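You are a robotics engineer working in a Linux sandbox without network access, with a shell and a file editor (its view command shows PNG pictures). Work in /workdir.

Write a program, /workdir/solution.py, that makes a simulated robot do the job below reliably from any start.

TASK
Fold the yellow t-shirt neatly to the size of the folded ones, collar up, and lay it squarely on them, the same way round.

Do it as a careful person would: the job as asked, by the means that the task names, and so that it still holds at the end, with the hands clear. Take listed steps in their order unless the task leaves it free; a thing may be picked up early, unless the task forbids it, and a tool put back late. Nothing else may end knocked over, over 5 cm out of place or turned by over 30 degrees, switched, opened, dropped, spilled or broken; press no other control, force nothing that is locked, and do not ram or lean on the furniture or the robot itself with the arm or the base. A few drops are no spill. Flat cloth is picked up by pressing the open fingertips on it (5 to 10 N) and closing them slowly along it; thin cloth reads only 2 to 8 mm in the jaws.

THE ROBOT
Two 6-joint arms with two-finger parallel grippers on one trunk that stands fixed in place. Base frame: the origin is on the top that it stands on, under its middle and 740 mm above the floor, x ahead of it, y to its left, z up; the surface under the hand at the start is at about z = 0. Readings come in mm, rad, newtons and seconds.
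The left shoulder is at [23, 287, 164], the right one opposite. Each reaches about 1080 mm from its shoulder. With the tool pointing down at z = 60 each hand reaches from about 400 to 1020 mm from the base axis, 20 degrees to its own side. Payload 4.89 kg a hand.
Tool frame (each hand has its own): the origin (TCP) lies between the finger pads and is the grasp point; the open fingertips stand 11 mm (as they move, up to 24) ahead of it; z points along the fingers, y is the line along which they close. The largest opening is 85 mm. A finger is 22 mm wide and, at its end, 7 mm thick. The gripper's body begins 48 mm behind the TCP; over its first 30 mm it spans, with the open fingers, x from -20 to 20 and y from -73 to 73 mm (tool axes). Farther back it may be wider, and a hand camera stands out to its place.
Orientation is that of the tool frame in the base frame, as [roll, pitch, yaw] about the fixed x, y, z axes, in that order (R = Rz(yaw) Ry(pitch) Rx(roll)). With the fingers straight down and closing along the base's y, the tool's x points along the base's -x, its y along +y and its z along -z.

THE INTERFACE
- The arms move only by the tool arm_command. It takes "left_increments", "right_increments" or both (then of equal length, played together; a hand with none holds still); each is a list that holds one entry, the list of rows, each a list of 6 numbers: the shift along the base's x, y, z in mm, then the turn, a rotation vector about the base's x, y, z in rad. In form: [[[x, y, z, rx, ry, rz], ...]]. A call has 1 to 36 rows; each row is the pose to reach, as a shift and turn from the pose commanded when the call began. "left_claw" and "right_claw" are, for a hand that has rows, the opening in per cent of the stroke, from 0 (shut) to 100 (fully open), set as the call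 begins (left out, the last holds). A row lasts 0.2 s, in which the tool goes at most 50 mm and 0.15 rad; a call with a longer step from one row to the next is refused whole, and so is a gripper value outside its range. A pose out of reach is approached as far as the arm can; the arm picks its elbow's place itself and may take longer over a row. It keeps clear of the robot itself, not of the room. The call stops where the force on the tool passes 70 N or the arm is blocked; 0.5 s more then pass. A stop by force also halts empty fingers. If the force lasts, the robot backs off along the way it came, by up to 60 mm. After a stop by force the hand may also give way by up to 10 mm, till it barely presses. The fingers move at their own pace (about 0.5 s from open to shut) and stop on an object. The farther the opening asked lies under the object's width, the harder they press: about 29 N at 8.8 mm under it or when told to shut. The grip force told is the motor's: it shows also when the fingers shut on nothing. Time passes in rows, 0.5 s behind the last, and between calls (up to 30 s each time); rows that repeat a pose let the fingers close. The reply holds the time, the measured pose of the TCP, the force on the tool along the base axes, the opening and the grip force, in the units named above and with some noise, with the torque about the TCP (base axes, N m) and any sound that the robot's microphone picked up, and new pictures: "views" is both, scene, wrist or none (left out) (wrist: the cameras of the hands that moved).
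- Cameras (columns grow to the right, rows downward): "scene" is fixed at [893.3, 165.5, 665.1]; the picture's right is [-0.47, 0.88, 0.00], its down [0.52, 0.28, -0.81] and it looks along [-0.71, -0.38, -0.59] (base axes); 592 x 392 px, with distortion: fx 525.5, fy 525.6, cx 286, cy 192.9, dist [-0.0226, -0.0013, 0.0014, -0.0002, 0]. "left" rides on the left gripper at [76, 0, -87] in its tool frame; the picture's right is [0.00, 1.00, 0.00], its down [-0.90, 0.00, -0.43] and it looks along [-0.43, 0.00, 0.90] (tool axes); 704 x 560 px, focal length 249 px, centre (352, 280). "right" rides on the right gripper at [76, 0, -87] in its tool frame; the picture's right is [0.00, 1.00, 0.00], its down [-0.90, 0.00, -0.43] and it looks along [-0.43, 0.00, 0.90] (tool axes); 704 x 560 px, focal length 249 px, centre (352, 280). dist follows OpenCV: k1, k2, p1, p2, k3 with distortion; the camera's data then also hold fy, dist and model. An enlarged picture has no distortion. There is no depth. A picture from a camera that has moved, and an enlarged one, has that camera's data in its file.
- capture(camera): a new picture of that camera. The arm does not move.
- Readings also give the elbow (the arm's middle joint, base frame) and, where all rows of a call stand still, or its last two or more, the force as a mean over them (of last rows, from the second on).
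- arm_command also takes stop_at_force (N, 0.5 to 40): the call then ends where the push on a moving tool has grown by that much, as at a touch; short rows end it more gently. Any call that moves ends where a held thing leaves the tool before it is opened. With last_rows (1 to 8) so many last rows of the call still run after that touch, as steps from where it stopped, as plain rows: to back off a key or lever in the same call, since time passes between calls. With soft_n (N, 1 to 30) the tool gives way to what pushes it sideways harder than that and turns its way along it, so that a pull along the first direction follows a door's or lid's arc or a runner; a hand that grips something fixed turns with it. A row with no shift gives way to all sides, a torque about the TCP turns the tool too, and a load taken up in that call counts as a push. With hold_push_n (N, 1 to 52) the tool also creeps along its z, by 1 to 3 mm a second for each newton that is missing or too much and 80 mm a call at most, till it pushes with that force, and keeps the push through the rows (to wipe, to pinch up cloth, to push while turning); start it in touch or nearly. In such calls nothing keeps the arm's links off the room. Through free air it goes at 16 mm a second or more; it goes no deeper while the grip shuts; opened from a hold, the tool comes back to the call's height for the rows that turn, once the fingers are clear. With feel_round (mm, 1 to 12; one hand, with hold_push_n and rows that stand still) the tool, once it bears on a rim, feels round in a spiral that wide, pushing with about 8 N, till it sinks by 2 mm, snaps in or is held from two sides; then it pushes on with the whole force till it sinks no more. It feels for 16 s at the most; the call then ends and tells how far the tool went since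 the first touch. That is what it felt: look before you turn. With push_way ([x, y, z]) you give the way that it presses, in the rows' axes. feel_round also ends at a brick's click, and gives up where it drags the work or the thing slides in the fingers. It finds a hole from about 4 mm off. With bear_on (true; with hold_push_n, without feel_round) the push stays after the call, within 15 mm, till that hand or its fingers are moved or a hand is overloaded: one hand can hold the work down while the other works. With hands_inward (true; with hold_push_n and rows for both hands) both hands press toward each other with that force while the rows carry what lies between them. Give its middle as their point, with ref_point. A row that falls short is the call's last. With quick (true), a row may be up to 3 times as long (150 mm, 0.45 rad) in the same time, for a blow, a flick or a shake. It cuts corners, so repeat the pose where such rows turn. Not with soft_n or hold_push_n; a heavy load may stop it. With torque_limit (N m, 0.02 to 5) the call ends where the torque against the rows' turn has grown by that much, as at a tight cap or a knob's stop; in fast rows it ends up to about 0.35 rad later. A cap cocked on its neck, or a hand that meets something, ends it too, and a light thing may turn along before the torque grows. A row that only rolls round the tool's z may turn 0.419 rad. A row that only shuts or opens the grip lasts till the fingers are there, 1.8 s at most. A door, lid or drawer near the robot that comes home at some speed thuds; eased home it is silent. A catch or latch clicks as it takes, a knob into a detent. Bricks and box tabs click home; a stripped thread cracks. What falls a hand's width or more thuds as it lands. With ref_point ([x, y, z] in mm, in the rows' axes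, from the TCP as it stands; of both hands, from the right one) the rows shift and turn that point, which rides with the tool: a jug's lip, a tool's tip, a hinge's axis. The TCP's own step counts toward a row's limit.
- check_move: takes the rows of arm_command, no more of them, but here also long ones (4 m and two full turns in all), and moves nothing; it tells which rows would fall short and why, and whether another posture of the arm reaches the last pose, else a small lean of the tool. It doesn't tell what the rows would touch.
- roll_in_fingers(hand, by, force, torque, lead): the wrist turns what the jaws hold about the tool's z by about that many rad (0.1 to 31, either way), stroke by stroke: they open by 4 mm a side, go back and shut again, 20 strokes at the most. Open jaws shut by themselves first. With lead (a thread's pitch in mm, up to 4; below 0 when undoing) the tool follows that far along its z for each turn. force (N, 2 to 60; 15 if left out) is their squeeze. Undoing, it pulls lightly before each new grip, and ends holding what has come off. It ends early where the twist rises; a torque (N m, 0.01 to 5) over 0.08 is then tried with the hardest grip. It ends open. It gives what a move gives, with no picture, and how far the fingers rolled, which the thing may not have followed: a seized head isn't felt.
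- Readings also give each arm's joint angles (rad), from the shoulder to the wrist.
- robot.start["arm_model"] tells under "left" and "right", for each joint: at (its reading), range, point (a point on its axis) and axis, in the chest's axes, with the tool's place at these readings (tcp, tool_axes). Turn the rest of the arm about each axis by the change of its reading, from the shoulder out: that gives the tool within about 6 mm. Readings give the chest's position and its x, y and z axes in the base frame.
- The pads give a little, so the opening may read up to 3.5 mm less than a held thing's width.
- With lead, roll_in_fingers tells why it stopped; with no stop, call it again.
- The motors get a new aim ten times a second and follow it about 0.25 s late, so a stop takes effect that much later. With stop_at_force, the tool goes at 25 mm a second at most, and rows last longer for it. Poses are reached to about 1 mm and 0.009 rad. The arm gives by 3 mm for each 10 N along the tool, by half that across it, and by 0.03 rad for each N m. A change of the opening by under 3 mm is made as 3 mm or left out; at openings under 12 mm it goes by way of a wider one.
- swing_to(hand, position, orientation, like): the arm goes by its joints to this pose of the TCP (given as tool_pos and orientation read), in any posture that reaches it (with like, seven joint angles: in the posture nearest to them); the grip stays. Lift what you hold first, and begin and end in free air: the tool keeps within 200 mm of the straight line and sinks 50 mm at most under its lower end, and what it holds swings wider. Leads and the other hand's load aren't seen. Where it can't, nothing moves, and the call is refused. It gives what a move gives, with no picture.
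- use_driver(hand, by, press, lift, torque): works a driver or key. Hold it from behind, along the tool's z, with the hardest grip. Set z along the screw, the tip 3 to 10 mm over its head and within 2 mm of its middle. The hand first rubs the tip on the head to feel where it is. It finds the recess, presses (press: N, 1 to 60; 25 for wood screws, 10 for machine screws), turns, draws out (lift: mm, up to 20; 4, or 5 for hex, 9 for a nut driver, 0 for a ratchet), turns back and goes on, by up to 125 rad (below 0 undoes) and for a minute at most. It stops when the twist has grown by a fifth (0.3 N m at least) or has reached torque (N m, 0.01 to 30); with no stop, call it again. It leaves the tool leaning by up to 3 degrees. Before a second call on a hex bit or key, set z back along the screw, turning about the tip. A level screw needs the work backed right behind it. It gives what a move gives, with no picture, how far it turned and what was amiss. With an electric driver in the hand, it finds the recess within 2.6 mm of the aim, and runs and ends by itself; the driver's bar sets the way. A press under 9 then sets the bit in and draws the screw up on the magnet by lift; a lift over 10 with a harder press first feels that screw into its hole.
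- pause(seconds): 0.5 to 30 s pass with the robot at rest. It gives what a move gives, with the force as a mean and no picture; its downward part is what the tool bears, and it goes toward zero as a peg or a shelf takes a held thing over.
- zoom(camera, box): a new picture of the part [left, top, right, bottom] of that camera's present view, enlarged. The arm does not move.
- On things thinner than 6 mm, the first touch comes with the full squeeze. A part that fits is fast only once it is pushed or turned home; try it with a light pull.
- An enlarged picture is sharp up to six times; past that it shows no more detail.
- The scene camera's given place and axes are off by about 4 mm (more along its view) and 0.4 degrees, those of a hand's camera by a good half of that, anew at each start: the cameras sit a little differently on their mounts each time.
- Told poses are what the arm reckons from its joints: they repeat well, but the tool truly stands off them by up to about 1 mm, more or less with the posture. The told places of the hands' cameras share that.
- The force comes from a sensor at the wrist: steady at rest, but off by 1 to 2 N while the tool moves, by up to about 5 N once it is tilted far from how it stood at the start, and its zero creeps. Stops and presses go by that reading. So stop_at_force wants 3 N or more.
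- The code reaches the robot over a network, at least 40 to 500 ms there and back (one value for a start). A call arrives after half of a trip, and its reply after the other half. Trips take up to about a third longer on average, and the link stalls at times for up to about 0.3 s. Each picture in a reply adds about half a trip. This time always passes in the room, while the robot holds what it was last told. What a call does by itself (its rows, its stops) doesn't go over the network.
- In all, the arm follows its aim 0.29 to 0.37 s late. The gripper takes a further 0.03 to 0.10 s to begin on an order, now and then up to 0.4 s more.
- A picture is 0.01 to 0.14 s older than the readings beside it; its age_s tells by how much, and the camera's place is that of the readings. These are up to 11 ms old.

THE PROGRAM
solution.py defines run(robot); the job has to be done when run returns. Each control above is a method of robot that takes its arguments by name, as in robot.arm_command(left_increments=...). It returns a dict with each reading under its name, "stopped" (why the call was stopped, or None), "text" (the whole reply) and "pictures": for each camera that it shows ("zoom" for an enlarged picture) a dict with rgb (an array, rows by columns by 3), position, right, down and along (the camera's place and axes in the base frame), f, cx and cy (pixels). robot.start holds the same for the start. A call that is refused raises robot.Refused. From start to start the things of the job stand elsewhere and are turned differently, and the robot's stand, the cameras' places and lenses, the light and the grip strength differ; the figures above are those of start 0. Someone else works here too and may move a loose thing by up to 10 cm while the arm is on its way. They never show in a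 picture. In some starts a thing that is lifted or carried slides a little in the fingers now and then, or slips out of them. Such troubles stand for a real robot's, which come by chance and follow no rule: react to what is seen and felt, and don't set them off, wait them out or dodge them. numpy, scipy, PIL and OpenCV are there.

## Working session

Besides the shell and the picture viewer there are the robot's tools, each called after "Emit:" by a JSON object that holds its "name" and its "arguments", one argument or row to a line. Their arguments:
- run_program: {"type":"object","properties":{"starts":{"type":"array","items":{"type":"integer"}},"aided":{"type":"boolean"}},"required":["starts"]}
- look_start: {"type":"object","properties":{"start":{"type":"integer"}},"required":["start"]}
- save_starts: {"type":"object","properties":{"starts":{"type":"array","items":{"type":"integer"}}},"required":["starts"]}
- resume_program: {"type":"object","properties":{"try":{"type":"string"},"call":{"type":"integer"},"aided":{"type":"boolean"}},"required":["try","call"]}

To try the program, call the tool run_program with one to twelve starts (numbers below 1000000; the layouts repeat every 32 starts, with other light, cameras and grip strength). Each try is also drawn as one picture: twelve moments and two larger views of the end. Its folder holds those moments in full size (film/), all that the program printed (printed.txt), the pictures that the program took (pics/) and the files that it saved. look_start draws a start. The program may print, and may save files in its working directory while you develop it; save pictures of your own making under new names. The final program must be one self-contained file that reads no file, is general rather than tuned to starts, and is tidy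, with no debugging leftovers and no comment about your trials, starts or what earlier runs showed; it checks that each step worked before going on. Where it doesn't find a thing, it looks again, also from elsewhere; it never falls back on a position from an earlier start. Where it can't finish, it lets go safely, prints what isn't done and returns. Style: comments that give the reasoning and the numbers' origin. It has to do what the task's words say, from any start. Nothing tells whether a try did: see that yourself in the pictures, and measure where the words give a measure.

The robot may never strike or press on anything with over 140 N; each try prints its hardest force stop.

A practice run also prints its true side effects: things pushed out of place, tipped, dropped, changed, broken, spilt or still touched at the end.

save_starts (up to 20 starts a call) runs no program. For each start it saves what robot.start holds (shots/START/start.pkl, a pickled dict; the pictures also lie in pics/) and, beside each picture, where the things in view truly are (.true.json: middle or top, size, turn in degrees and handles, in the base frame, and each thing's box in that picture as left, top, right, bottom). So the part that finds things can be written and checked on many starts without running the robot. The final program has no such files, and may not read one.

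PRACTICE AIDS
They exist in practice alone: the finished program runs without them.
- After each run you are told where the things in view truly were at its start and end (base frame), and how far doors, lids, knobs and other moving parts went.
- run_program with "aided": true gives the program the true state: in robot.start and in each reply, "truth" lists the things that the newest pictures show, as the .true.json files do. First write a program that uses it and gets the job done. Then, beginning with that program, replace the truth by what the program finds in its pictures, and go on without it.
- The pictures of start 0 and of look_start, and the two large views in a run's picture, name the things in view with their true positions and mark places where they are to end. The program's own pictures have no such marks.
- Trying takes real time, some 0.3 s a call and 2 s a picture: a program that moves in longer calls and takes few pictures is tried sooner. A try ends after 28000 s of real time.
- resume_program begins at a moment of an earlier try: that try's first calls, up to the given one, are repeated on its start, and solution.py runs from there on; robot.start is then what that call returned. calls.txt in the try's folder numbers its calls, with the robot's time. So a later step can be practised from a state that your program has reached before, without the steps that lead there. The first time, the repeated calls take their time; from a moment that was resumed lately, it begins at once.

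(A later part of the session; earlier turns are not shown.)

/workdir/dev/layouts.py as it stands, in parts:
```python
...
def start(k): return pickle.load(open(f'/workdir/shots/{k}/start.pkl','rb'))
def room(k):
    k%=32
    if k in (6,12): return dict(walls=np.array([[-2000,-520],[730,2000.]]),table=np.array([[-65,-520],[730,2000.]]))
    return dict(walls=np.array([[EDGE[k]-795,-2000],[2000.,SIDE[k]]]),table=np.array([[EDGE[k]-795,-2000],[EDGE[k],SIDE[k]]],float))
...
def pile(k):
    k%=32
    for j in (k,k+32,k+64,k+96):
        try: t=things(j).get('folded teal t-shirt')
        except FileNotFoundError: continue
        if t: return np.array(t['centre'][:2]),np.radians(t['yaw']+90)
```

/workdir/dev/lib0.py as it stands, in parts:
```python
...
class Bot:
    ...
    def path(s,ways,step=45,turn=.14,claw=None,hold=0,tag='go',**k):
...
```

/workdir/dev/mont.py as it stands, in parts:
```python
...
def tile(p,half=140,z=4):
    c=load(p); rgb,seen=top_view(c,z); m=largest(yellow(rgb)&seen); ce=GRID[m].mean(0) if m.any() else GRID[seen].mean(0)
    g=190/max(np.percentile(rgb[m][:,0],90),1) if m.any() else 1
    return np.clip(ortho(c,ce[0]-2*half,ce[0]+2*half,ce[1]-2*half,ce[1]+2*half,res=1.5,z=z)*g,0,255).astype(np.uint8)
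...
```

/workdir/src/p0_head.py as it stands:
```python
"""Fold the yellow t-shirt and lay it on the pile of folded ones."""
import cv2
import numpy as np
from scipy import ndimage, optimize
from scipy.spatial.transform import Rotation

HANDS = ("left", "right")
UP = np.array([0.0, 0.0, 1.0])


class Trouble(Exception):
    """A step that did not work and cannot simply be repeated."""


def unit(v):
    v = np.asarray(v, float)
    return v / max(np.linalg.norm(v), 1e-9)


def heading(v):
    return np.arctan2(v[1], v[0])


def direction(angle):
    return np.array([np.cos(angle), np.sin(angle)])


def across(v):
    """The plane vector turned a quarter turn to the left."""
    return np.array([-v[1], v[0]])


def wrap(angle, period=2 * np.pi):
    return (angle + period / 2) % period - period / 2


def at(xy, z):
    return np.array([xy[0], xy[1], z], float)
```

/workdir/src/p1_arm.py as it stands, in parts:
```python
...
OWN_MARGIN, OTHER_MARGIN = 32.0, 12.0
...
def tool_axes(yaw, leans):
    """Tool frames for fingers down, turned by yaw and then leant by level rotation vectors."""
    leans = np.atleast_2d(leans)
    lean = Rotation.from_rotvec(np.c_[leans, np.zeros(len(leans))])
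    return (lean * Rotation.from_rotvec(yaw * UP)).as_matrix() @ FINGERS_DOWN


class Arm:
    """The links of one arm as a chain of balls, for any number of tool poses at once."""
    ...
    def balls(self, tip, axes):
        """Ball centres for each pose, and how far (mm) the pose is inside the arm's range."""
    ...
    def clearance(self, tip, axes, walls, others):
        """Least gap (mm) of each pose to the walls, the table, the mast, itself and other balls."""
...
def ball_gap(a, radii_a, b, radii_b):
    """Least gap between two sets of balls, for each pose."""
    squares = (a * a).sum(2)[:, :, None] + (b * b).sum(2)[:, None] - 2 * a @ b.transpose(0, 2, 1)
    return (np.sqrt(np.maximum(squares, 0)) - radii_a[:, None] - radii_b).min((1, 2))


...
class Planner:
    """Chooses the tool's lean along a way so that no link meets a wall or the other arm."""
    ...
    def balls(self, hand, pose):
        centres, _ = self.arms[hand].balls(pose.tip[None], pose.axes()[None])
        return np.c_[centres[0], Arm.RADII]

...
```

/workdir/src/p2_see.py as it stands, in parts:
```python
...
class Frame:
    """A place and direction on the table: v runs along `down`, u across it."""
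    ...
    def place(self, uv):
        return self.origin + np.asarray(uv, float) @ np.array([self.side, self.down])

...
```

```bash
cd /workdir; cat src/p2_see.py; cat dev/e5.py
```

```text
# ---------------------------------------------------------------- seeing

CELL = 2.0  # mm for each pixel of a top view
CORNER = np.array([-120.0, -900.0])  # the top view covers all of the table that a hand can reach
GRID = CORNER + CELL * np.stack(np.meshgrid(np.arange(460), np.arange(900), indexing="ij"), -1)


def project(picture, points):
    """Pixels of points in the base frame; NaN for those that the camera cannot show."""
    rays = np.asarray(points, float) - picture["position"]
    depth = rays @ picture["along"]
    depth = np.where(depth > 1, depth, np.nan)
    x, y = rays @ picture["right"] / depth, rays @ picture["down"] / depth
    if picture.get("dist") is not None:
        k1, k2, p1, p2, k3 = picture["dist"]
        r2 = np.where(x * x + y * y < 1.5, x * x + y * y, np.nan)
        gain = 1 + r2 * (k1 + r2 * (k2 + r2 * k3))
        x, y = (x * gain + 2 * p1 * x * y + p2 * (r2 + 2 * x * x),
                y * gain + 2 * p2 * x * y + p1 * (r2 + 2 * y * y))
    return np.stack([picture["cx"] + picture["f"] * x,
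                     picture["cy"] + picture.get("fy", picture["f"]) * y], -1)


def top_view(picture, height):
    """The picture as seen straight from above, true to scale at this height, and where it is valid."""
    pixels = project(picture, np.concatenate([GRID, np.full(GRID.shape[:2] + (1,), height)], -1))
    pixels = np.nan_to_num(pixels, nan=-9.0).astype(np.float32)
    rgb = cv2.GaussianBlur(np.asarray(picture["rgb"], np.float32), (0, 0), 0.7)
    seen = (pixels >= 0).all(-1) & (pixels <= np.array(rgb.shape[1::-1]) - 1).all(-1)
    return cv2.remap(rgb, pixels[..., 0], pixels[..., 1], cv2.INTER_LINEAR), seen


def sample(image, points):
    cells = (np.asarray(points, float) - CORNER) / CELL
    flat = ndimage.map_coordinates(image, cells.reshape(-1, 2).T, order=1, mode="nearest")
    return flat.reshape(cells.shape[:-1])


def largest(mask):
    labels, count = ndimage.label(ndimage.binary_opening(mask))
    if not count:
        return np.zeros_like(mask)
    return ndimage.binary_fill_holes(labels == np.bincount(labels[labels > 0]).argmax())


def yellow(rgb):
    """The shirt has under half as much blue as green; table tops have 0.65 and more, and
    brown wood is told apart by its red."""
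    red, green, blue = np.moveaxis(rgb, -1, 0)
    return (blue < 0.55 * (green + 3)) & (green > 15) & (red < 1.45 * green) & (red > 0.8 * green)


class Frame:
    """A place and direction on the table: v runs along `down`, u across it."""

    def __init__(self, origin, angle):
        self.origin, self.angle = np.asarray(origin, float), float(angle)
        self.down = direction(angle)
        self.side = across(self.down)

    def place(self, uv):
        return self.origin + np.asarray(uv, float) @ np.array([self.side, self.down])

    def local(self, xy):
        return (np.asarray(xy, float) - self.origin) @ np.array([self.side, self.down]).T


class Shape:
    """A silhouette on the table."""

    def __init__(self, mask):
        self.mask = mask
        self.area = mask.sum() * CELL ** 2
        self.points = GRID[mask]
        self.centre = self.points.mean(0)
        contours, _ = cv2.findContours(mask.astype(np.uint8), cv2.RETR_EXTERNAL, cv2.CHAIN_APPROX_NONE)
        self.outline = CORNER + CELL * max(contours, key=len)[:, 0, ::-1]
        inside, outside = ndimage.distance_transform_edt(mask), ndimage.distance_transform_edt(~mask)
        self.depth = ndimage.gaussian_filter(CELL * np.where(mask, inside - 0.5, 0.5 - outside), 0.8)

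    def outward(self, points):
        """The outline's outward normal at or near these points."""
        slope = np.stack([sample(self.depth, points - step) - sample(self.depth, points + step)
                          for step in 4 * np.eye(2)], -1)
        return slope / np.maximum(np.linalg.norm(slope, axis=-1, keepdims=True), 1e-6)

    def farthest(self, way):
        """The tip of the outline in a direction."""
        reach = self.outline @ unit(way)
        return self.outline[reach > reach.max() - 1.5].mean(0)


# Half the outline of the shirt lying flat, in mm: u across, v down from the neck points. It runs
# from the back of the neck over the shoulder, round the sleeve and down the side to the hem.
HALF_PATTERN = np.array([[0, 15], [20, 13], [38, 7], [51, 0], [62, 9], [142, 48], [246, 124],
                         [186, 203], [152, 187], [153, 405], [0, 405]], float)
PATTERN = np.r_[HALF_PATTERN, HALF_PATTERN[-2::-1] * (-1, 1)]


def spaced(line, step):
    """Points at even steps along a line, and the normals to its right."""
    run = np.r_[0, np.cumsum(np.linalg.norm(np.diff(line, axis=0), axis=1))]
    marks = np.arange(step / 2, run[-1], step)
    points, ahead, behind = (np.stack([np.interp(marks + d, run, c) for c in line.T], 1)
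                             for d in (0, 3, -3))
    along = ahead - behind
    return points, -across(along.T).T / np.linalg.norm(along, axis=1, keepdims=True)


EDGE_STEP = 7.0
EDGE, EDGE_NORMALS = spaced(PATTERN, EDGE_STEP)
# Any fold makes a straight edge too, so the straight sides and the hem count for less.
EDGE_WEIGHTS = np.where(EDGE[:, 1] > 230, 0.5, 1.0)


class Fit:
    """The pattern laid over a silhouette, and the parts of its edge that the outline follows."""

    def __init__(self, shape, frame):
        self.shape = shape
        for tolerance in (8.0, 5.0, 4.0, 4.0):
            self.frame = frame
            points = frame.place(EDGE)
            depth, outward = sample(shape.depth, points), shape.outward(points)
            facing = (outward * (frame.place(EDGE_NORMALS) - frame.origin)).sum(1)
            self.match = np.exp(-(depth / tolerance) ** 2) * (facing > 0.85)
            # One Gauss-Newton step for shift and turn; the small diagonal holds what nothing fixes.
            centre = frame.place((0, 150))
            jacobian = np.c_[outward, (across((points - centre).T).T * outward).sum(1) / 200]
            weighted = jacobian.T * self.match
            step = np.linalg.solve(weighted @ jacobian + 0.5 * np.eye(3), weighted @ depth)
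            angle = frame.angle + step[2] / 200
            frame = Frame(centre + step[:2] - 150 * direction(angle), angle)
        pattern = PATTERN.astype(np.float32)
        spots = self.frame.local(shape.points[::25])
        self.outside = shape.area * np.mean(
            [cv2.pointPolygonTest(pattern, tuple(spot), True) < -10 for spot in spots])
        self.score = EDGE_STEP * (self.match * EDGE_WEIGHTS).sum() - self.outside / 150

    def follows(self, uv, within):
        """The share of the pattern's edge near a point that is found in the outline."""
        return self.match[np.linalg.norm(EDGE - uv, axis=1) < within].mean()


def fit_shirt(shape):
    """The best place for the pattern. Each pair of edge points that face the same way votes."""
    rim = shape.outline[::3]
    rim_normals, peaks = shape.outward(rim), []
    for angle in np.radians(np.arange(0, 360, 3)):
        frame = Frame((0, 0), angle)
        i, k = np.nonzero(frame.place(EDGE_NORMALS) @ rim_normals.T > 0.96)
        cells = ((rim[k] - frame.place(EDGE[i] - (0, 150)) - shape.centre) / 5 + 50).astype(int)
        near = ((cells >= 0) & (cells < 100)).all(1)
        votes = np.bincount(cells[near] @ (100, 1), EDGE_WEIGHTS[i][near], 10000).reshape(100, 100)
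        votes = cv2.GaussianBlur(votes, (0, 0), 0.8)
        cell = np.array(np.unravel_index(votes.argmax(), votes.shape))
        peaks.append((votes.max(), shape.centre + 5 * (cell - 49.5) - 150 * frame.down, angle))
    peaks.sort(key=lambda peak: -peak[0])
    return max((Fit(shape, Frame(*peak[1:])) for peak in peaks[:30]), key=lambda fit: fit.score)


import itertools
def lean_to(way,deg):
    # body leans toward `way`, fingers point back
    return np.radians(deg)*across(unit(way))
def e_look(H,c=(410,150)):
    up={h:Pose(at(H.pose(h).tip,max(H.pose(h).tip[2],130)),H.pose(h).yaw) for h in HANDS}
    H.move({'left':[up['left'],Pose([c[0]+70,c[1],500],0,[0,.2])],'right':[up['right'],Pose([480,-280,330],0)]},opening=50)
    pic=H.robot.zoom(camera='left',box=[352-190,10,352+190,312])['pictures']['zoom']
    if type(H.robot._r).__name__=='F5': return Shape(H.robot._r.mask(globals()))
    rgb,seen=top_view(pic,4); return Shape(largest(yellow(rgb)&seen))
def best_plan(H,tracks,hands=None):
    # tracks: list (one per grip) of list of Pose with yaw mod pi
    best=None
    for hs in hands or itertools.permutations(HANDS,len(tracks)):
        ways={}
        for h,t in zip(hs,tracks):
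            o=[]
            for k in (-2,-1,0,1,2):
                w=[Pose(p.tip,p.yaw+k*np.pi,p.lean,p.wish) for p in t]
                g=min(H.planner.gaps(h,p).max() for p in w)
                ys=np.array([p.yaw for p in w])-(-0.5 if h=='left' else 0.5)
                if np.abs(ys).max()<2.9: o.append((np.abs(ys).max()+0.1*max(20-g,0),w))
            if o: ways[h]=min(o,key=lambda q:q[0])[1]
        if len(ways)<len(tracks): continue
        p=H.plan(ways); cost=p.strain+0.3*max(CLEARANCE+4-p.gap,0)
        if best is None or cost<best[0]: best=cost,p
    log('plan',{h:np.round(w[-1].yaw,2) for h,w in best[1].ways.items()},'gap',round(best[1].gap),'strain',round(best[1].strain,2))
    return best[1]
def approach(xy,closing,top=6):
    y=closing-np.pi/2
    return [Pose(at(xy,top+70),y),Pose(at(xy,top+10),y,'level'),Pose(at(xy,3),y,'level')]
def e_pinch(H,plan,opening,floor=None):
    H.move(plan.part(0,1),opening=opening)
    H.move(plan.part(2,2),step=6,**({} if floor is None else dict(stop_at_force=5)))
    if floor: H.stay(list(plan.ways),3,hold_push_n=8)
    H.stay(list(plan.ways),1,opening=0,hold_push_n=7)
def e_release(H,hands,way,opening=26,sweep=30):
    H.stay(hands,1,opening=opening)
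    if sweep: H.move({h:[Pose(H.pose(h).tip+at(sweep*unit(way),6),H.pose(h).yaw,wish=H.pose(h).lean)] for h in hands},step=15)
def e_lay(H,pts,closings,F,vg,span,length,extra,stretch,lean):
    # pts ordered left,right ; F: target frame
    tracks=[]; ax=heading(pts[0]-pts[1]); sg=np.sign(F.side[1]); turn=wrap(heading(sg*F.side)-ax)
    for p,c,s in zip(pts,closings,(sg,-sg)):
        y=c-np.pi/2+turn
        tracks.append(approach(p,c,30 if length<360 and vg==0 else 6)+[Pose(at(p,110),c-np.pi/2),Pose(at(F.place((s*(span/2-20),vg+length+extra+25)),length+35),y)])
    plan=best_plan(H,tracks,[HANDS]); e_pinch(H,plan,30); H.move(plan.part(3))
    mid=(H.pose('left').tip+H.pose('right').tip)/2
    H.move({h:[Pose(mid+at(s*F.side*(span/2+35),0),H.pose(h).yaw,wish=H.pose(h).lean)] for h,s in zip(HANDS,(sg,-sg))},step=6,stop_at_force=3,views='scene')
    L=np.linalg.norm(H.pose('left').tip-H.pose('right').tip); log('span',L); L-=stretch
    w=lean_to(-F.down,lean)
    H.move({h:[Pose(at(F.place((s*L/2,vg+extra+10)),22),H.pose(h).yaw,wish=w),Pose(at(F.place((s*L/2,vg)),10),H.pose(h).yaw,wish=w)] for h,s in zip(HANDS,(sg,-sg))},step=40)
    e_release(H,HANDS,-F.down,sweep=30 if lean else 0)
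def arc(p,q,closing,lean,top,z1,hr=0.75):
    R=np.linalg.norm(q-p)/2; y=closing-np.pi/2; t=approach(p,closing,top)
    for a in np.radians([30,60,90,120,150,180]):
        k=(1-np.cos(a))/2
        t.append(Pose(at(p+(q-p)*k,3+(z1-3)*a/np.pi+hr*R*np.sin(a)),y,wish=lean_to(q-p,lean*a/np.pi)))
    return t
def e_fold(H,pairs,closing,lean,opening,top,z1,hr=.75,floor=None):
    plan=best_plan(H,[arc(p,q,closing,lean,top,z1,hr) for p,q in pairs])
    e_pinch(H,plan,opening,floor); H.move(plan.part(3),step=32)
    e_release(H,list(plan.ways),pairs[0][1]-pairs[0][0])
def edge_v(S,F,u,sign):
    L=F.local(S.points); v=L[np.abs(L[:,0]-u)<6,1]; return v.max() if sign>0 else v.min()
def edge_u(S,F,v,sign):
    L=F.local(S.points); u=L[np.abs(L[:,1]-v)<6,0]; return u.max() if sign>0 else u.min()
def run(robot):
    k=variant(robot); robot=Spy(robot); H=Hands(robot); H.planner.walls=np.array([[-2000,-520],[725,2000.]])
    u2,par2,sl,lean,lf,tr=VARS[k]; log('variant',k,VARS[k])
    t=robot.shirt(); c=np.array(t['centre'][:2]); C=np.array(t['corners'])[:,:2]
    i,j=max(((i,j) for i in range(4) for j in range(4)),key=lambda ij:np.linalg.norm(C[ij[0]]-C[ij[1]]))
    A,B=sorted([C[i],C[j]],key=lambda p:-p[1]); cl=heading(A-B)+np.pi/2
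    e_lay(H,[A+15*unit(c-A),B+15*unit(c-B)],[cl,cl],Frame((260,150),0),0,400,340,10,8,0)
    S=e_look(H); f=fit_shirt(S); F=f.frame; log('fit',F.origin,F.angle,f.score)
    pts=[];cls=[]
    for s in sorted((1,-1),key=lambda s:-s*F.side[1]):
        vg=np.interp(u2,[62,142,246],[9,48,124]); q=F.place((s*u2,vg)); dist=np.linalg.norm(S.outline-q,axis=1); e=S.outline[dist.argmin()]
        n=-unit(S.outward(S.outline[np.linalg.norm(S.outline-e,axis=1)<15]).mean(0))
        pts.append(e+13*n); cls.append(heading(across(n) if par2 else n))
    vg+=12
    e_lay(H,pts,cls,Frame((630,130),np.pi),vg,2*u2-20,405-vg,30,8,0 if par2 else 30)
    S=e_look(H); f=fit_shirt(S); F=f.frame; log('fit',F.origin,F.angle,f.score)
    for s in (1,-1):
        h=F.local(S.farthest(F.down+s*F.side)); h=np.array([edge_u(S,F,h[1]-20,s)-s*12,h[1]-18])
        tip=F.local(S.farthest(s*F.side))+(-s*17,3)
        if sl=='cuff': tip=np.array([edge_u(S,F,tip[1]+30,s)-s*16,tip[1]+30])
        log('side',s,h,tip)
        e_fold(H,[(F.place(p),F.place((2*s*95-p[0],p[1]))) for p in (tip,h)],F.angle+np.pi/2,lean,26,8,15)
        S=e_look(H)
    vh=np.mean([edge_v(S,F,u,1) for u in (-60,0,60)]); log('hem at',vh)
    fold=228
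    if lf=='Xv': P=[(u,edge_v(S,F,u,1)-11) for u in (edge_u(S,F,vh-25,-1)+18,edge_u(S,F,vh-25,1)-18)]; cl=F.angle; op=32
    if lf=='Xu': P=[(edge_u(S,F,vh-22,s)-s*12,vh-20) for s in (-1,1)]; cl=F.angle+np.pi/2; op=36
    if lf=='X1': P=[(0,edge_v(S,F,0,1)-12)]; cl=F.angle; op=28
    if lf=='Yv': P=[(u,edge_v(S,F,u,-1)+12) for u in (-76,76)]; cl=F.angle; op=32
    if lf=='Yv': fold=222
    e_fold(H,[(F.place(p),F.place((p[0],2*fold-p[1]))) for p in P],cl,35,op,25,24,.8,floor=1)
    S=e_look(H)
    # G: frame of the package, origin at the middle of the fold edge, down toward the collar
    sg=-1 if lf=='Yv' else 1; vf=edge_v(S,F,0,sg); uc=(edge_u(S,F,vf-sg*30,1)+edge_u(S,F,vf-sg*30,-1))/2
    G=Frame(F.place((uc,vf)),F.angle+(np.pi if sg>0 else 0)); log('package',G.local(S.points).min(0),G.local(S.points).max(0))
    if tr=='one':
        p=robot.truth.get('folded teal t-shirt') or {'centre':[229,-243],'yaw':-100}; a=np.radians(p['yaw']+90); T=Frame(np.array(p['centre'][:2])-114*direction(a),a); z0=42; us=[0]
    else: T=Frame((540,140),np.pi); z0=0; us=[-70,70]
    turn=wrap(T.angle-G.angle+(np.pi if sg>0 else 0)); tracks=[]
    for u in us:
        p=G.place((u,18)); y=G.angle-np.pi/2; w=lean_to(-T.down,30); u=-u if sg>0 else u
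        tracks.append(approach(p,G.angle,45)+[Pose(at(G.place((-u if sg>0 else u,150)),200),y),Pose(at(G.place((-u if sg>0 else u,215)),300),y),Pose(at(T.place((u,250)),z0+250),y+turn),Pose(at(T.place((u,35)),z0+35),y+turn,wish=w),Pose(at(T.place((u,18)),z0+18),y+turn,wish=w)])
    plan=best_plan(H,tracks,[('right',)] if tr=='one' else None); e_pinch(H,plan,56,1)
    H.move(plan.part(3,5),step=36,views='scene'); H.move(plan.part(6),step=30)
    e_release(H,list(plan.ways),-T.down,opening=45,sweep=0)
    if tr=='one':
        H.move({'right':[Pose(at(H.pose('right').tip,160),H.pose('right').yaw),Pose([400,-240,400],0,[0,.2])]},views='scene')
        H.robot.zoom(camera='right',box=[352-190,10,352+190,312])
    else: e_look(H)
VARS={6:(140,0,'tip',35,'Xv','one'),12:(140,1,'cuff',35,'Xu','one'),38:(170,0,'cuff',0,'Xv','two'),44:(170,1,'tip',0,'Yv','one'),
70:(100,0,'tip',35,'X1','one'),76:(100,1,'cuff',35,'Yv','two'),102:(140,0,'cuff',0,'Yv','one'),108:(140,1,'tip',35,'Xv','two'),
134:(170,0,'tip',35,'X1','one'),140:(170,1,'cuff',35,'Xu','two'),166:(120,0,'cuff',35,'Xv','one'),172:(155,0,'tip',0,'Xu','one')}
```

```bash
cd /workdir; cat dev/layouts.py dev/devlib.py dev/guard.py dev/build.py dev/fake0.py dev/fake5.py dev/mont.py dev/util.py; cat dev/feas.py
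```

```text
import json,pickle,numpy as np
EDGE={k:560 for k in range(32)}; EDGE.update({k:510 for k in (1,3,4,5,8,11,16,17,23,24,25,28,31)}); EDGE.update({14:460,20:460})
SIDE={}
for w,ks in ((525,(0,7,8,9,13,15,19,21,24,26,28,29)),(575,(1,4,11,17,25,31)),(625,(2,10,14,18,22,27)),(675,(3,)),(725,(20,30)),(775,(5,16)),(876,(23,))):
    for k in ks: SIDE[k]=w
def things(k):
    th={}
    for c in ('scene','left','right'):
        for t in json.load(open(f'/workdir/shots/{k}/pics/000_{c}.true.json'))['things']: th[t['name']]=t
    return th
def start(k): return pickle.load(open(f'/workdir/shots/{k}/start.pkl','rb'))
def room(k):
    k%=32
    if k in (6,12): return dict(walls=np.array([[-2000,-520],[730,2000.]]),table=np.array([[-65,-520],[730,2000.]]))
    return dict(walls=np.array([[EDGE[k]-795,-2000],[2000.,SIDE[k]]]),table=np.array([[EDGE[k]-795,-2000],[EDGE[k],SIDE[k]]],float))
if __name__=='__main__':
    for k in range(32):
        th=things(k); t=th.get('folded teal t-shirt'); y=th['yellow t-shirt']
        print(k,EDGE[k],SIDE.get(k),t and {a:b for a,b in t.items() if a in('centre','middle','yaw','turn','yaw_deg')},y['centre'][:2])
    print(t)
def pile(k):
    k%=32
    for j in (k,k+32,k+64,k+96):
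        try: t=things(j).get('folded teal t-shirt')
        except FileNotFoundError: continue
        if t: return np.array(t['centre'][:2]),np.radians(t['yaw']+90)
# ---- development only
import time,json,pickle
LOG=open('log.txt','a')
def log(*a):
    print(*a,file=LOG,flush=True)
class Spy:
    def __init__(s,robot):
        s._r=robot; s.start=robot.start; s.Refused=robot.Refused; s.truth={}; s.n=0; s._note(robot.start); s.t0=time.time()
    def _note(s,r):
        for t in r.get('truth',[]) or []: s.truth[t['name']]=t
    def shirt(s): return s.truth.get('yellow t-shirt')
    def __getattr__(s,name):
        f=getattr(s._r,name)
        def call(**a):
            t=time.time(); r=f(**a); s._note(r); s.n+=1; s.last=r
            hs=[h for h in HANDS if h+'_increments' in a]
            n=len(a[hs[0]+'_increments'][0]) if hs else 0
            ex={k:(round(v,1) if isinstance(v,float) else v) for k,v in a.items() if 'increments' not in k}
            log(f"  #{s.n} {name[:7]} {n}r {ex} real {time.time()-t:.0f}/{time.time()-s.t0:.0f} t {r.get('time_s')}",*[f"| {h[0]} {np.round(r[h+'_tool_pos']).astype(int).tolist()} F{r[h+'_force']} o{r[h+'_opening']}" for h in hs],(r.get('stopped') or '')[:110])
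            if r.get('pictures') and 'truth' in r: log('   TRUTH',s.n,json.dumps(s.shirt()))
            return r
        return call
def variant(robot):
    p=robot.start['left_tool_pos']
    return min(TOOLPOS,key=lambda k:np.linalg.norm(np.subtract(TOOLPOS[k],p)))

_run=run
def run(robot):
    import traceback
    try: _run(robot)
    except Exception as e:
        log(traceback.format_exc()); print('EXC',repr(e)[:100])
import sys,glob,pickle,os
parts=sys.argv[1:]
src=''.join(open(p).read() for p in parts)
if any('devlib' in p for p in parts):
    tp={int(os.path.basename(d)):pickle.load(open(d+'/start.pkl','rb'))['left_tool_pos'] for d in glob.glob('shots/*')}
    src+=f'\nTOOLPOS={tp}\n'
open('solution.py','w').write(src); compile(src,'solution.py','exec'); print('built',len(src.splitlines()),'lines')
# kinematic stand-in: checks the call's form and follows the rows
import pickle,json,sys,numpy as np,time
from scipy.spatial.transform import Rotation as R
class Fake:
    class Refused(Exception): pass
    def __init__(s,k):
        s.start=pickle.load(open(f'/workdir/shots/{k}/start.pkl','rb')); th={}
        for c in ('scene','left','right'):
            for t in json.load(open(f'/workdir/shots/{k}/pics/000_{c}.true.json'))['things']: th[t['name']]=t
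        s.start['truth']=list(th.values()); s.r=dict(s.start); s.r['pictures']={}
    def arm_command(s,**a):
        r=dict(s.r)
        for h in('left','right'):
            if h+'_increments' in a:
                rows=np.array(a[h+'_increments'][0]); assert 1<=len(rows)<=36
                assert np.linalg.norm(np.diff(np.r_[[[0]*6],rows][:,:3],axis=0),axis=1).max()<=50
                Q=R.from_rotvec(np.r_[[[0]*3],rows[:,3:]]); assert (Q[1:]*Q[:-1].inv()).magnitude().max()<=.15
                r[h+'_tool_pos']=(r[h+'_tool_pos']+rows[-1,:3]).tolist(); r[h+'_orientation']=(Q[-1]*R.from_euler('xyz',r[h+'_orientation'])).as_euler('xyz').tolist()
        r['time_s']=round(r['time_s']+.2*len(rows)+.8,1); s.r=r; return r
    def zoom(s,**a): return s.r
    capture=zoom
if __name__=='__main__':
    import os; src=open('/workdir/solution.py').read(); os.chdir('/workdir/tmp')
    for k in sys.argv[1:]:
        if os.path.exists('log.txt'): os.remove('log.txt')
        g={}; exec(compile(src,'solution.py','exec'),g); t=time.time()
        try: g['run'](Fake(int(k)))
        except g['Trouble'] as e: print(k,'TROUBLE',e,open('log.txt').read().splitlines()[-1][:200])
        print(k,round(time.time()-t,1))
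import sys,os,glob,time; sys.path.insert(0,'/workdir/dev')
from fake0 import *; from util import load; import cv2
class F5(Fake):
    def __init__(s,k): super().__init__(k); s.k=k; s.i=0
    def zoom(s,**a): return dict(s.r,pictures={'zoom':None})
    def mask(s,g):
        s.i+=1
        if s.i==1:
            rgb,seen=g['top_view'](load(sorted(glob.glob('/workdir/runs/009_start76/pics/*zoom.png'))[0]),4); return g['largest'](g['yellow'](rgb)&seen)
        h=np.array([[0,15],[30,10],[51,0],[62,9],[142,48],[246,124],[187,203],[153,187],[153,405]],float); P=np.r_[h,h[::-1]*[-1,1]]
        if s.i>=3: P[:,0]=np.minimum(P[:,0],95)
        if s.i>=4: P[:,0]=np.maximum(P[:,0],-95)
        if s.i>=5: P[:,1]=np.minimum(P[:,1],228) if g['VARS'][s.k][4]!='Yv' else 444-np.minimum(P[:,1],222)
        Q=(g['Frame']((630,130),np.pi).place(P)-g['CORNER'])/2; m=np.zeros(g['GRID'].shape[:2],np.uint8); cv2.fillPoly(m,[Q[:,::-1].astype(np.int32)],1); return m>0
src=open('/workdir/solution.py').read(); os.chdir('/workdir/tmp')
for k in sys.argv[1:]:
    if os.path.exists('log.txt'): os.remove('log.txt')
    g={}; exec(compile(src,'solution.py','exec'),g); t=time.time()
    try: g['run'](F5(int(k)))
    except g['Trouble'] as e: print(k,'TROUBLE',e,[l[:60] for l in open("log.txt").read().splitlines() if "TRUTH" not in l][-1:])
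    print(k,round(time.time()-t,1),[l.split('gap')[1].strip() for l in open('log.txt') if l.startswith('plan')])
import sys; sys.path.insert(0,'dev')
from util import *
exec(open('src/p0_head.py').read()+open('src/p2_see.py').read())
def tile(p,half=140,z=4):
    c=load(p); rgb,seen=top_view(c,z); m=largest(yellow(rgb)&seen); ce=GRID[m].mean(0) if m.any() else GRID[seen].mean(0)
    g=190/max(np.percentile(rgb[m][:,0],90),1) if m.any() else 1
    return np.clip(ortho(c,ce[0]-2*half,ce[0]+2*half,ce[1]-2*half,ce[1]+2*half,res=1.5,z=z)*g,0,255).astype(np.uint8)
if __name__=='__main__':
    run=sys.argv[1]; ks=sys.argv[2].split(','); n=int(sys.argv[3]); ims=[];lab=[]
    for k in ks:
        ps=sorted(glob.glob(f'runs/{run}_start{k}/pics/*zoom.png'))[-n:]
        for i in range(n):
            ims.append(tile(ps[i]) if i<len(ps) else np.zeros((9,9,3),np.uint8)); lab.append(k)
    sheet(ims,n,'tmp/a.png',w=int(sys.argv[4]) if len(sys.argv)>4 else 280,labels=lab)
import numpy as np,cv2,json,glob,os
def load(path):
    path=path.replace('.png','')
    d=json.load(open(path+'.json')); d={k:(np.array(v) if isinstance(v,list) else v) for k,v in d.items()}
    d['rgb']=cv2.imread(path+'.png')[:,:,::-1].copy(); return d
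def project(c,P):
    Q=np.asarray(P,float)-c['position']; z=Q@c['along']; z=np.where(z>1,z,np.nan); x=Q@c['right']/z; y=Q@c['down']/z
    if c.get('dist') is not None:
        k1,k2,p1,p2,k3=c['dist']; r2=x*x+y*y; r2=np.where(r2<1.5,r2,np.nan); g=1+k1*r2+k2*r2**2+k3*r2**3
        x,y=x*g+2*p1*x*y+p2*(r2+2*x*x),y*g+p1*(r2+2*y*y)+2*p2*x*y
    return np.stack([c['cx']+c['f']*x,c['cy']+c.get('fy',c['f'])*y],-1)
def ortho(c,x0,x1,y0,y1,res=2,z=0):
    X,Y=np.meshgrid(np.arange(x0,x1,res),np.arange(y0,y1,res),indexing='ij')
    uv=np.nan_to_num(project(c,np.stack([X,Y,0*X+z],-1)),nan=-99).astype(np.float32)
    return cv2.remap(c['rgb'],uv[...,0],uv[...,1],cv2.INTER_LINEAR)
def grid(im,x0,y0,res,step=100):
    im=im.copy()
    for x in range(int(np.ceil(x0/step))*step,int(x0+im.shape[0]*res),step):
        r=int((x-x0)/res); cv2.line(im,(0,r),(8,r),(255,0,0),1); cv2.putText(im,str(x),(10,r+4),0,.35,(255,0,0),1)
        for y in range(int(np.ceil(y0/step))*step,int(y0+im.shape[1]*res),step): cv2.circle(im,(int((y-y0)/res),r),1,(255,0,0),-1)
    for y in range(int(np.ceil(y0/step))*step,int(y0+im.shape[1]*res),step):
        c=int((y-y0)/res); cv2.putText(im,str(y),(c-12,10),0,.33,(255,0,0),1)
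    return im
def sheet(ims,cols,out,w=None,labels=None):
    if w: ims=[cv2.resize(i,(w,int(i.shape[0]*w/i.shape[1])),interpolation=cv2.INTER_AREA) for i in ims]
    H=max(i.shape[0] for i in ims); W=max(i.shape[1] for i in ims); n=len(ims); R=-(-n//cols)
    S=np.zeros((R*H,cols*W,3),np.uint8)
    for k,i in enumerate(ims):
        i=np.ascontiguousarray(i)
        if labels: cv2.putText(i,str(labels[k]),(3,i.shape[0]-6),0,.5,(255,255,255),3); cv2.putText(i,str(labels[k]),(3,i.shape[0]-6),0,.5,(200,0,0),1)
        S[k//cols*H:k//cols*H+i.shape[0],k%cols*W:k%cols*W+i.shape[1]]=i
    cv2.imwrite(out,S[:,:,::-1])
import sys,time; sys.path.insert(0,'dev')
from layouts import *
exec(open('src/p0_head.py').read()+open('src/p1_arm.py').read()+open('src/p2_see.py').read())
import functools
def setup(k):
    P=Planner(start(k)); P.walls=room(k)['walls']
    @functools.lru_cache(None)
    def g(h,x,y,z,yaw,level):
        return max(P.gaps(h,Pose([x*20,y*20,z*20+2],np.radians(yaw*15+o),'level' if level else None)).max() for o in (0,180))
    def gap(h,p,z,ang,level=False): return g(h,round(p[0]/20),round(p[1]/20),round(z/20),round(np.degrees(ang)/15)%12,level)
    return P,gap
def pair(gap,F,A,B,closing):
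    best=-999
    for ha,hb in (HANDS,HANDS[::-1]):
        pa,pb=F.place(A[0][:2]),F.place(B[0][:2])
        d=unit(pa-pb)*(1 if ha=='left' else -1)
        if d[1]<-0.3: continue
        best=max(best,min(gap(h,F.place(p[:2]),p[2],closing-np.pi/2,len(p)>3) for h,W in((ha,A),(hb,B)) for p in W))
    return best
def score(gap,F):
    m=lambda W:[(-p[0],)+tuple(p[1:]) for p in W]
    lay=[(130,410,430),(130,230,215),(130,55,10)]
    out=[pair(gap,F,lay,m(lay),F.angle)]
    S=[(215,150,0,1),(95,150,90),(-25,150,15)]; Hm=[(140,385,0,1),(95,385,40),(50,385,15)]
    out+=[pair(gap,F,S,Hm,F.angle+np.pi/2),pair(gap,F,m(S),m(Hm),F.angle+np.pi/2)]
    X=[(75,392,0,1),(75,230,150),(75,66,20)]
    out.append(pair(gap,F,X,m(X),F.angle))
    return out
OUT=np.array([[0,0],[54,0],[142,48],[246,124],[187,203],[153,300],[153,405],[0,405]],float); OUT=np.r_[OUT,OUT*[-1,1]]
OUT=np.r_[OUT,(OUT[:-1]+OUT[1:])/2]
if __name__=='__main__':
  for k in map(int,sys.argv[1:]):
    t=time.time(); P,gap=setup(k); R=room(k); pc,pa=pile(k); PF=Frame(pc,pa); res={}
    for th in range(0,360,15):
        for x in range(200,520,20):
            for y in range(-400,420,20):
                F=Frame(np.array([x,y])-202*direction(np.radians(th)),np.radians(th)); Q=F.place(OUT)
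                if (Q.max(0)>R['table'][1]+[5,-20]).any() or (Q.min(0)<R['table'][0]+20).any(): continue
                if (np.abs(PF.local(Q))-[95,115]).max(1).min()<25: continue
                if min(np.linalg.norm(Q-c,axis=1).min()-r for c,r in(((60,420),90),((60,-420),90),((0,0),70)))<0: continue
                s=score(gap,F)
                if min(s)>res.get(th,(-99,))[0]: res[th]=(min(s),x,y,s)
    print(k,EDGE[k],SIDE.get(k),pc,f'{time.time()-t:.0f}s',' '.join(f'{th}:{r[0]:.0f}({r[1]},{r[2]})' for th,r in res.items() if r[0]>0),flush=True)
```

View /workdir/start0/pics/000_scene.png

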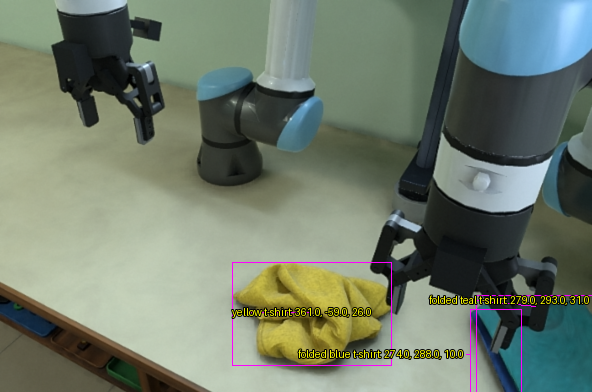

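```bash
cd /workdir; python3 dev/mont.py 013 44,76,38,108,140 6 240; python3 dev/layouts.py | cut -c1-200; ls runs/013_start44 runs/013_start44/film; cat runs/013_start44/printed.txt | head -20
```

```text
0 560 525 {'centre': [279.0, 293.0, 31.0], 'yaw': 122.0} [361.0, -59.0]
1 510 575 {'centre': [338.0, 373.0, 31.0], 'yaw': 104.0} [243.0, 7.0]
2 560 625 {'centre': [298.0, 342.0, 31.0], 'yaw': 60.0} [324.0, 113.0]
3 510 675 {'centre': [274.0, 549.0, 31.0], 'yaw': 87.0} [270.0, 99.0]
4 510 575 None [236.0, -14.0]
5 510 775 {'centre': [285.0, 553.0, 31.0], 'yaw': 99.0} [253.0, 236.0]
6 560 None {'centre': [256.0, -247.0, 31.0], 'yaw': -121.0} [217.0, 48.0]
7 560 525 {'centre': [412.0, 228.0, 31.0], 'yaw': 98.0} [360.0, -27.0]
8 510 525 {'centre': [287.0, 251.0, 31.0], 'yaw': 85.0} [299.0, -2.0]
9 560 525 None [309.0, -103.0]
10 560 625 {'centre': [323.0, 428.0, 31.0], 'yaw': 61.0} [306.0, 118.0]
11 510 575 None [215.0, 62.0]
12 560 None None [203.0, 63.0]
13 560 525 {'centre': [372.0, 292.0, 31.0], 'yaw': 96.0} [302.0, -30.0]
14 460 625 {'centre': [307.0, 479.0, 31.0], 'yaw': 101.0} [189.0, 26.0]
15 560 525 {'centre': [300.0, 351.0, 31.0], 'yaw': 101.0} [370.0, -73.0]
16 510 775 {'centre': [313.0, 523.0, 31.0], 'yaw': 61.0} [277.0, 262.0]
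17 510 575 {'centre': [281.0, 324.0, 31.0], 'yaw': 102.0} [350.0, -7.0]
18 560 625 {'centre': [321.0, 408.0, 31.0], 'yaw': 108.0} [296.0, 27.0]
19 560 525 {'centre': [371.0, 338.0, 31.0], 'yaw': 80.0} [310.0, -84.0]
20 460 725 {'centre': [244.0, 601.0, 31.0], 'yaw': 94.0} [195.0, 136.0]
21 560 525 {'centre': [317.0, 385.0, 31.0], 'yaw': 95.0} [284.0, 16.0]
22 560 625 {'centre': [313.0, 344.0, 31.0], 'yaw': 94.0} [299.0, 90.0]
23 510 876 {'centre': [238.0, 646.0, 31.0], 'yaw': 61.0} [283.0, 368.0]
24 510 525 {'centre': [365.0, 287.0, 31.0], 'yaw': 92.0} [211.0, -81.0]
25 510 575 {'centre': [336.0, 285.0, 31.0], 'yaw': 71.0} [328.0, 47.0]
26 560 525 {'centre': [282.0, 238.0, 31.0], 'yaw': 67.0} [318.0, -45.0]
27 560 625 {'centre': [284.0, 334.0, 31.0], 'yaw': 74.0} [263.0, 100.0]
28 510 525 {'centre': [352.0, 281.0, 31.0], 'yaw': 95.0} [242.0, 11.0]
29 560 525 {'centre': [306.0, 251.0, 31.0], 'yaw': 101.0} [301.0, 23.0]
30 560 725 {'centre': [354.0, 528.0, 31.0], 'yaw': 66.0} [298.0, 194.0]
31 510 575 {'centre': [289.0, 305.0, 31.0], 'yaw': 117.0} [240.0, 70.0]
{'name': 'folded teal t-shirt', 'centre': [289.0, 305.0, 31.0], 'size': [189.0, 229.0, 21.0], 'yaw': 117.0, 'tilt': 0, 'foot_top_z': [21.0, 42.0]}
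runs/013_start44:
calls.txt
film
film.png
log.txt
pics
printed.txt
solution.py

runs/013_start44/film:
00_0s.png
01_13s.png
02_21s.png
03_43s.png
04_57s.png
05_69s.png
06_80s.png
07_93s.png
08_105s.png
09_125s.png
10_134s.png
11_144s.png
```

View /workdir/tmp/a.png

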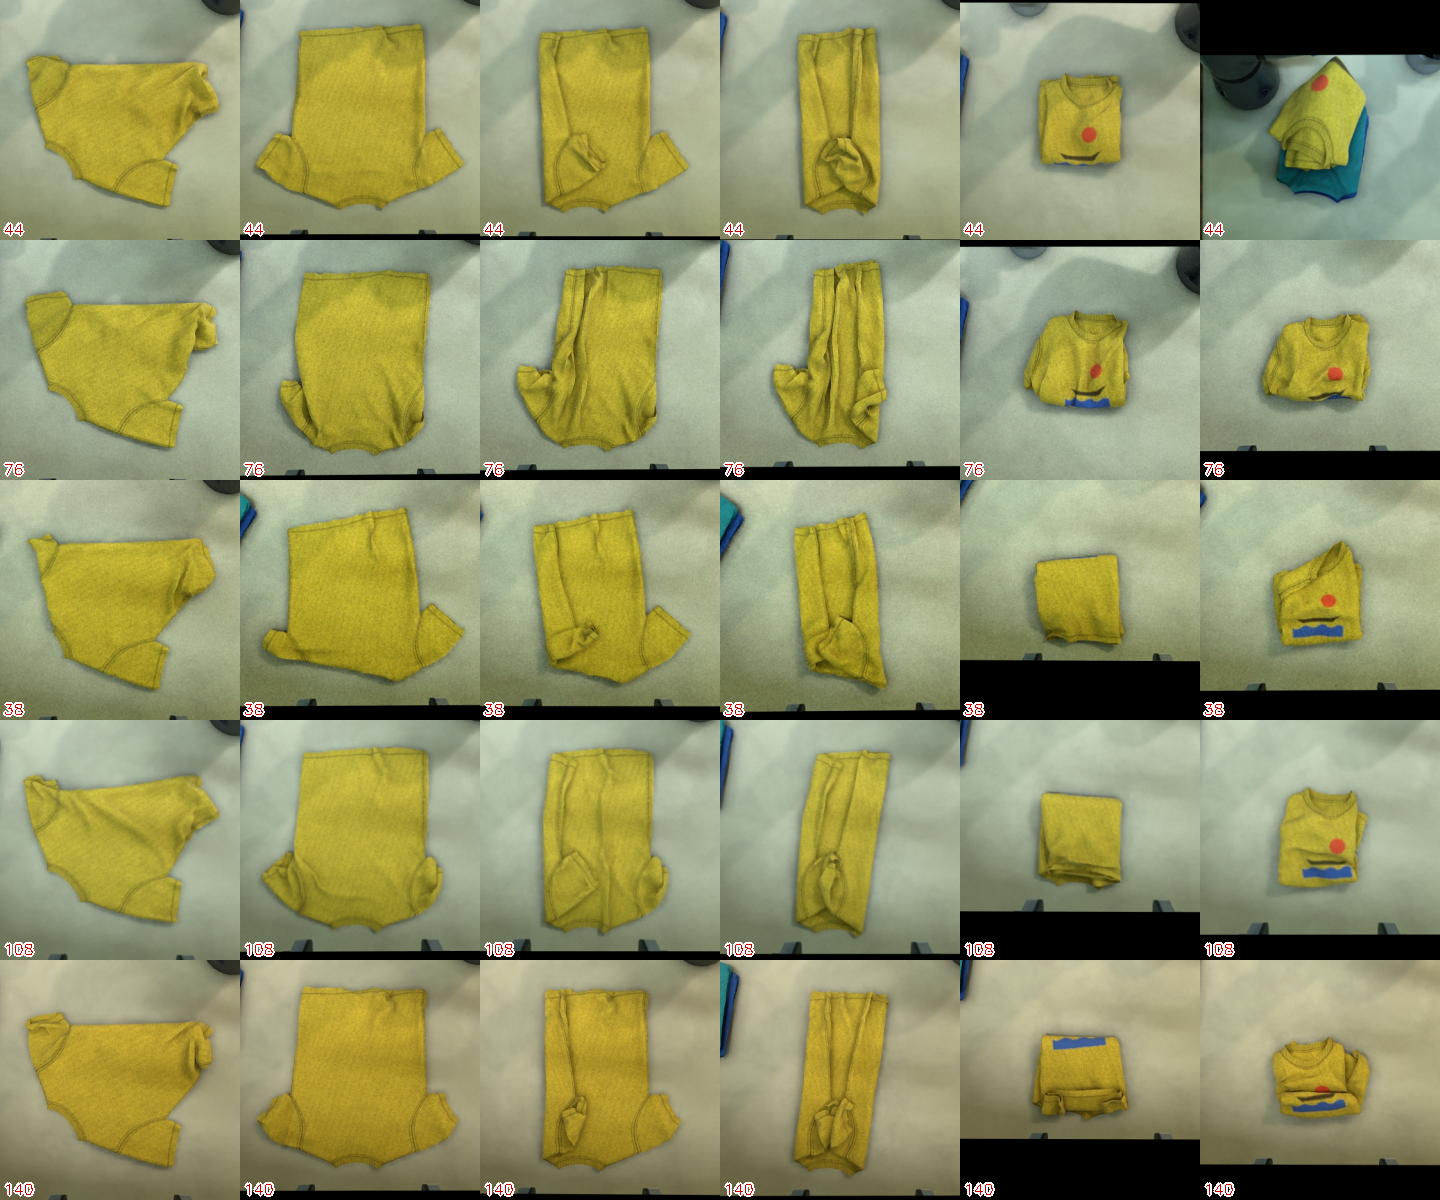

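```bash
cd /workdir; cat > dev/feas2.py <<'E'
import sys,time,itertools; sys.path.insert(0,'dev')
from layouts import *
exec(open('src/p0_head.py').read()+open('src/p1_arm.py').read()+open('src/p2_see.py').read())
BIG=np.array([[0.,0.]]+[np.radians(s)*direction(t) for s in (10,20,30,40,50,60,70) for t in np.arange(18)*np.pi/9])
def pairgap(P,tips,yaw,hs=HANDS):
    C={}
    for h,t in zip(hs,tips):
        ax=np.concatenate([tool_axes(yaw+o,BIG) for o in (0,np.pi)]); tt=np.tile(t,(len(ax),1)); ln=np.tile(np.linalg.norm(BIG,axis=1),2)
        g=P.arms[h].clearance(tt,ax,P.walls,None); c,_=P.arms[h].balls(tt,ax); i=np.argsort(-np.minimum(g,20)+ln)[:90]
        C[h]=g[i],c[i],ln[i]
    (g1,c1,l1),(g2,c2,l2)=C['left'],C['right']
    G=np.array([np.minimum(np.minimum(g1[i],g2),ball_gap(c2,Arm.RADII,c1[i][None],Arm.RADII)-OTHER_MARGIN) for i in range(len(g1))])
    L=np.maximum(l1[:,None],l2)
    if G.max()>=8: return f'{np.degrees(L[G>=8].min()):3.0f}d'
    return f'{G.max():4.0f}'
EXTRA={12:(np.array([229,-243.]),np.radians(-10))}
for k in range(32):
    p=pile(k) or EXTRA.get(k)
    if p is None: continue
    P=Planner(start(k)); P.walls=room(k)['walls']; T=Frame(p[0]-114*direction(p[1]),p[1]); out=[]
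    for v,z in ((229,260),(209,260),(180,260),(120,160),(18,60),(215,70)):
        tips=sorted([at(T.place((u,v)),z) for u in (-70,70)],key=lambda t:-t[1])
        out.append(pairgap(P,tips,T.angle-np.pi/2)+'/'+pairgap(P,tips,T.angle))
    print(f'{k:2d}',p[0].astype(int),round(np.degrees(p[1])),' | '.join(out),flush=True)
E
time python3 dev/feas2.py; grep TRUTH runs/013_start44/log.txt | tail -3 | cut -c1-700
```

```text
 0 [279 293] 212  40d/ 40d |  40d/ 40d |  40d/ 40d |  30d/ 30d |  10d/ 20d |  40d/ 40d
 1 [338 373] 194  20d/ 20d |  10d/ 20d |  10d/ 20d |   0d/ 10d |  10d/ 20d |  30d/ 20d
 2 [298 342] 150  20d/ 30d |  20d/ 20d |  10d/ 10d |  10d/ 10d |  10d/ 10d |  50d/ 60d
 3 [274 549] 177  40d/ 60d |  30d/ 50d |  30d/ 40d |  20d/ 40d |  20d/ 30d |  70d/ 60d
 5 [285 553] 189  20d/ 20d |  20d/ 20d |  20d/ 20d |  20d/ 20d |  20d/ 20d |  50d/ 50d
 6 [ 256 -247] -31  10d/ 10d |   0d/ 10d |   0d/ 10d |  10d/ 20d |  40d/ 40d |   0d/ 20d
 7 [412 228] 188  10d/ 20d |  10d/ 20d |   0d/ 10d |   0d/ 10d |   0d/ 20d |   0d/ 10d
 8 [287 251] 175  30d/ 30d |  20d/ 20d |  20d/ 20d |  10d/ 10d |   0d/ 10d |  30d/ 30d
 9 [276 277] 205  40d/ 40d |  40d/ 40d |  30d/ 30d |  20d/ 30d |  10d/ 20d |  40d/ 40d
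10 [323 428] 151  20d/ 20d |  20d/ 10d |  10d/ 10d |  10d/ 10d |  10d/ 10d |  50d/ 50d
11 [303 441] 188  20d/ 20d |  20d/ 20d |  20d/ 30d |  20d/ 30d |  20d/ 30d |  70d/ 40d
12 [ 229 -243] -10   0d/ 10d |   0d/ 10d |   0d/ 10d |  10d/ 20d |  50d/ 50d |   0d/ 20d
13 [372 292] 186  20d/ 20d |  20d/ 20d |  10d/ 20d |  10d/ 20d |  10d/ 20d |  10d/ 20d
14 [307 479] 191  20d/ 20d |  10d/ 20d |  10d/ 10d |  10d/ 20d |  20d/ 30d |  50d/ 40d
15 [300 351] 191  40d/ 40d |  40d/ 40d |  30d/ 30d |  20d/ 30d |  20d/ 30d |  50d/ 50d
16 [313 523] 151  40d/ 40d |  30d/ 30d |  30d/ 30d |  10d/ 20d |  10d/ 10d |  50d/ 40d
17 [281 324] 192  30d/ 30d |  20d/ 20d |  20d/ 20d |  10d/ 10d |   0d/ 10d |  60d/ 50d
18 [321 408] 198  20d/ 20d |  20d/ 20d |  10d/ 10d |   0d/ 10d |   0d/ 10d |  40d/ 30d
19 [371 338] 170  30d/ 30d |  20d/ 30d |  20d/ 30d |  20d/ 30d |  10d/ 30d |  20d/ 30d
20 [244 601] 184  60d/ 60d |  60d/ 60d |  40d/ 40d |  40d/ 40d |  30d/ 40d |  70d/ 70d
21 [317 385] 185  50d/ 50d |  50d/ 50d |  40d/ 40d |  30d/ 70d |  30d/ 30d |  40d/ 50d
22 [313 344] 184  30d/ 20d |  20d/ 20d |  20d/ 20d |  10d/ 10d |   0d/ 10d |  40d/ 30d
23 [238 646] 151  -28/ -30 |  -15/ -15 |    4/  -0 |  50d/ 50d |  30d/ 30d |  -41/ -46
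24 [365 287] 182  10d/ 10d |  10d/ 10d |   0d/ 10d |  10d/ 20d |  10d/ 20d |  10d/ 10d
25 [336 285] 161  10d/ 10d |  10d/ 10d |  10d/ 10d |   0d/ 10d |   0d/ 10d |  20d/ 20d
26 [282 238] 157  30d/ 30d |  30d/ 30d |  20d/ 20d |  10d/ 10d |   0d/ 10d |  30d/ 20d
27 [284 334] 164  30d/ 40d |  20d/ 30d |  20d/ 20d |  10d/ 10d |   0d/ 10d |  50d/ 60d
28 [352 281] 185  20d/ 20d |  10d/ 10d |  10d/ 10d |   0d/ 20d |  10d/ 20d |  10d/ 10d
29 [306 251] 191  40d/ 40d |  30d/ 30d |  30d/ 30d |  10d/ 20d |  10d/ 20d |  30d/ 30d
30 [354 528] 156  30d/ 30d |  30d/ 30d |  20d/ 20d |  10d/ 10d |  10d/ 10d |  40d/ 40d
31 [289 305] 207  30d/ 30d |  30d/ 30d |  20d/ 20d |  10d/ 10d |   0d/ 10d |  30d/ 30d
   TRUTH 49 {"name": "yellow t-shirt", "centre": [361.0, -277.0, 212.0], "corners": [[289.0, -284.0, 280.0], [376.0, -371.0, 153.0], [425.0, -249.0, 135.0], [369.0, -195.0, 270.0]], "top_z": 317.0, "own_corners": [[375.0, -266.0, 82.0], [368.0, -315.0, 81.0], [335.0, -284.0, 230.0], [346.0, -308.0, 211.0]], "lies_open": 0.11, "neck": [411.0, -330.0, 151.0]}
   TRUTH 52 {"name": "yellow t-shirt", "centre": [169.0, -245.0, 64.0], "corners": [[73.0, -239.0, 72.0], [203.0, -361.0, 50.0], [275.0, -195.0, 57.0], [121.0, -154.0, 50.0]], "top_z": 98.0, "own_corners": [[275.0, -215.0, 65.0], [271.0, -324.0, 44.0], [142.0, -249.0, 58.0], [168.0, -288.0, 64.0]], "lies_open": 0.21, "neck": [251.0, -286.0, 76.0]}
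   TRUTH 53 {"name": "yellow t-shirt", "centre": [169.0, -245.0, 64.0], "corners": [[73.0, -239.0, 72.0], [203.0, -361.0, 50.0], [275.0, -195.0, 57.0], [121.0, -154.0, 50.0]], "top_z": 98.0, "own_corners": [[275.0, -215.0, 65.0], [271.0, -324.0, 44.0], [142.0, -249.0, 58.0], [168.0, -288.0, 64.0]], "lies_open": 0.21, "neck": [251.0, -286.0, 76.0]}
real	0m36.733s
user	0m35.511s
sys	0m0.219s
```

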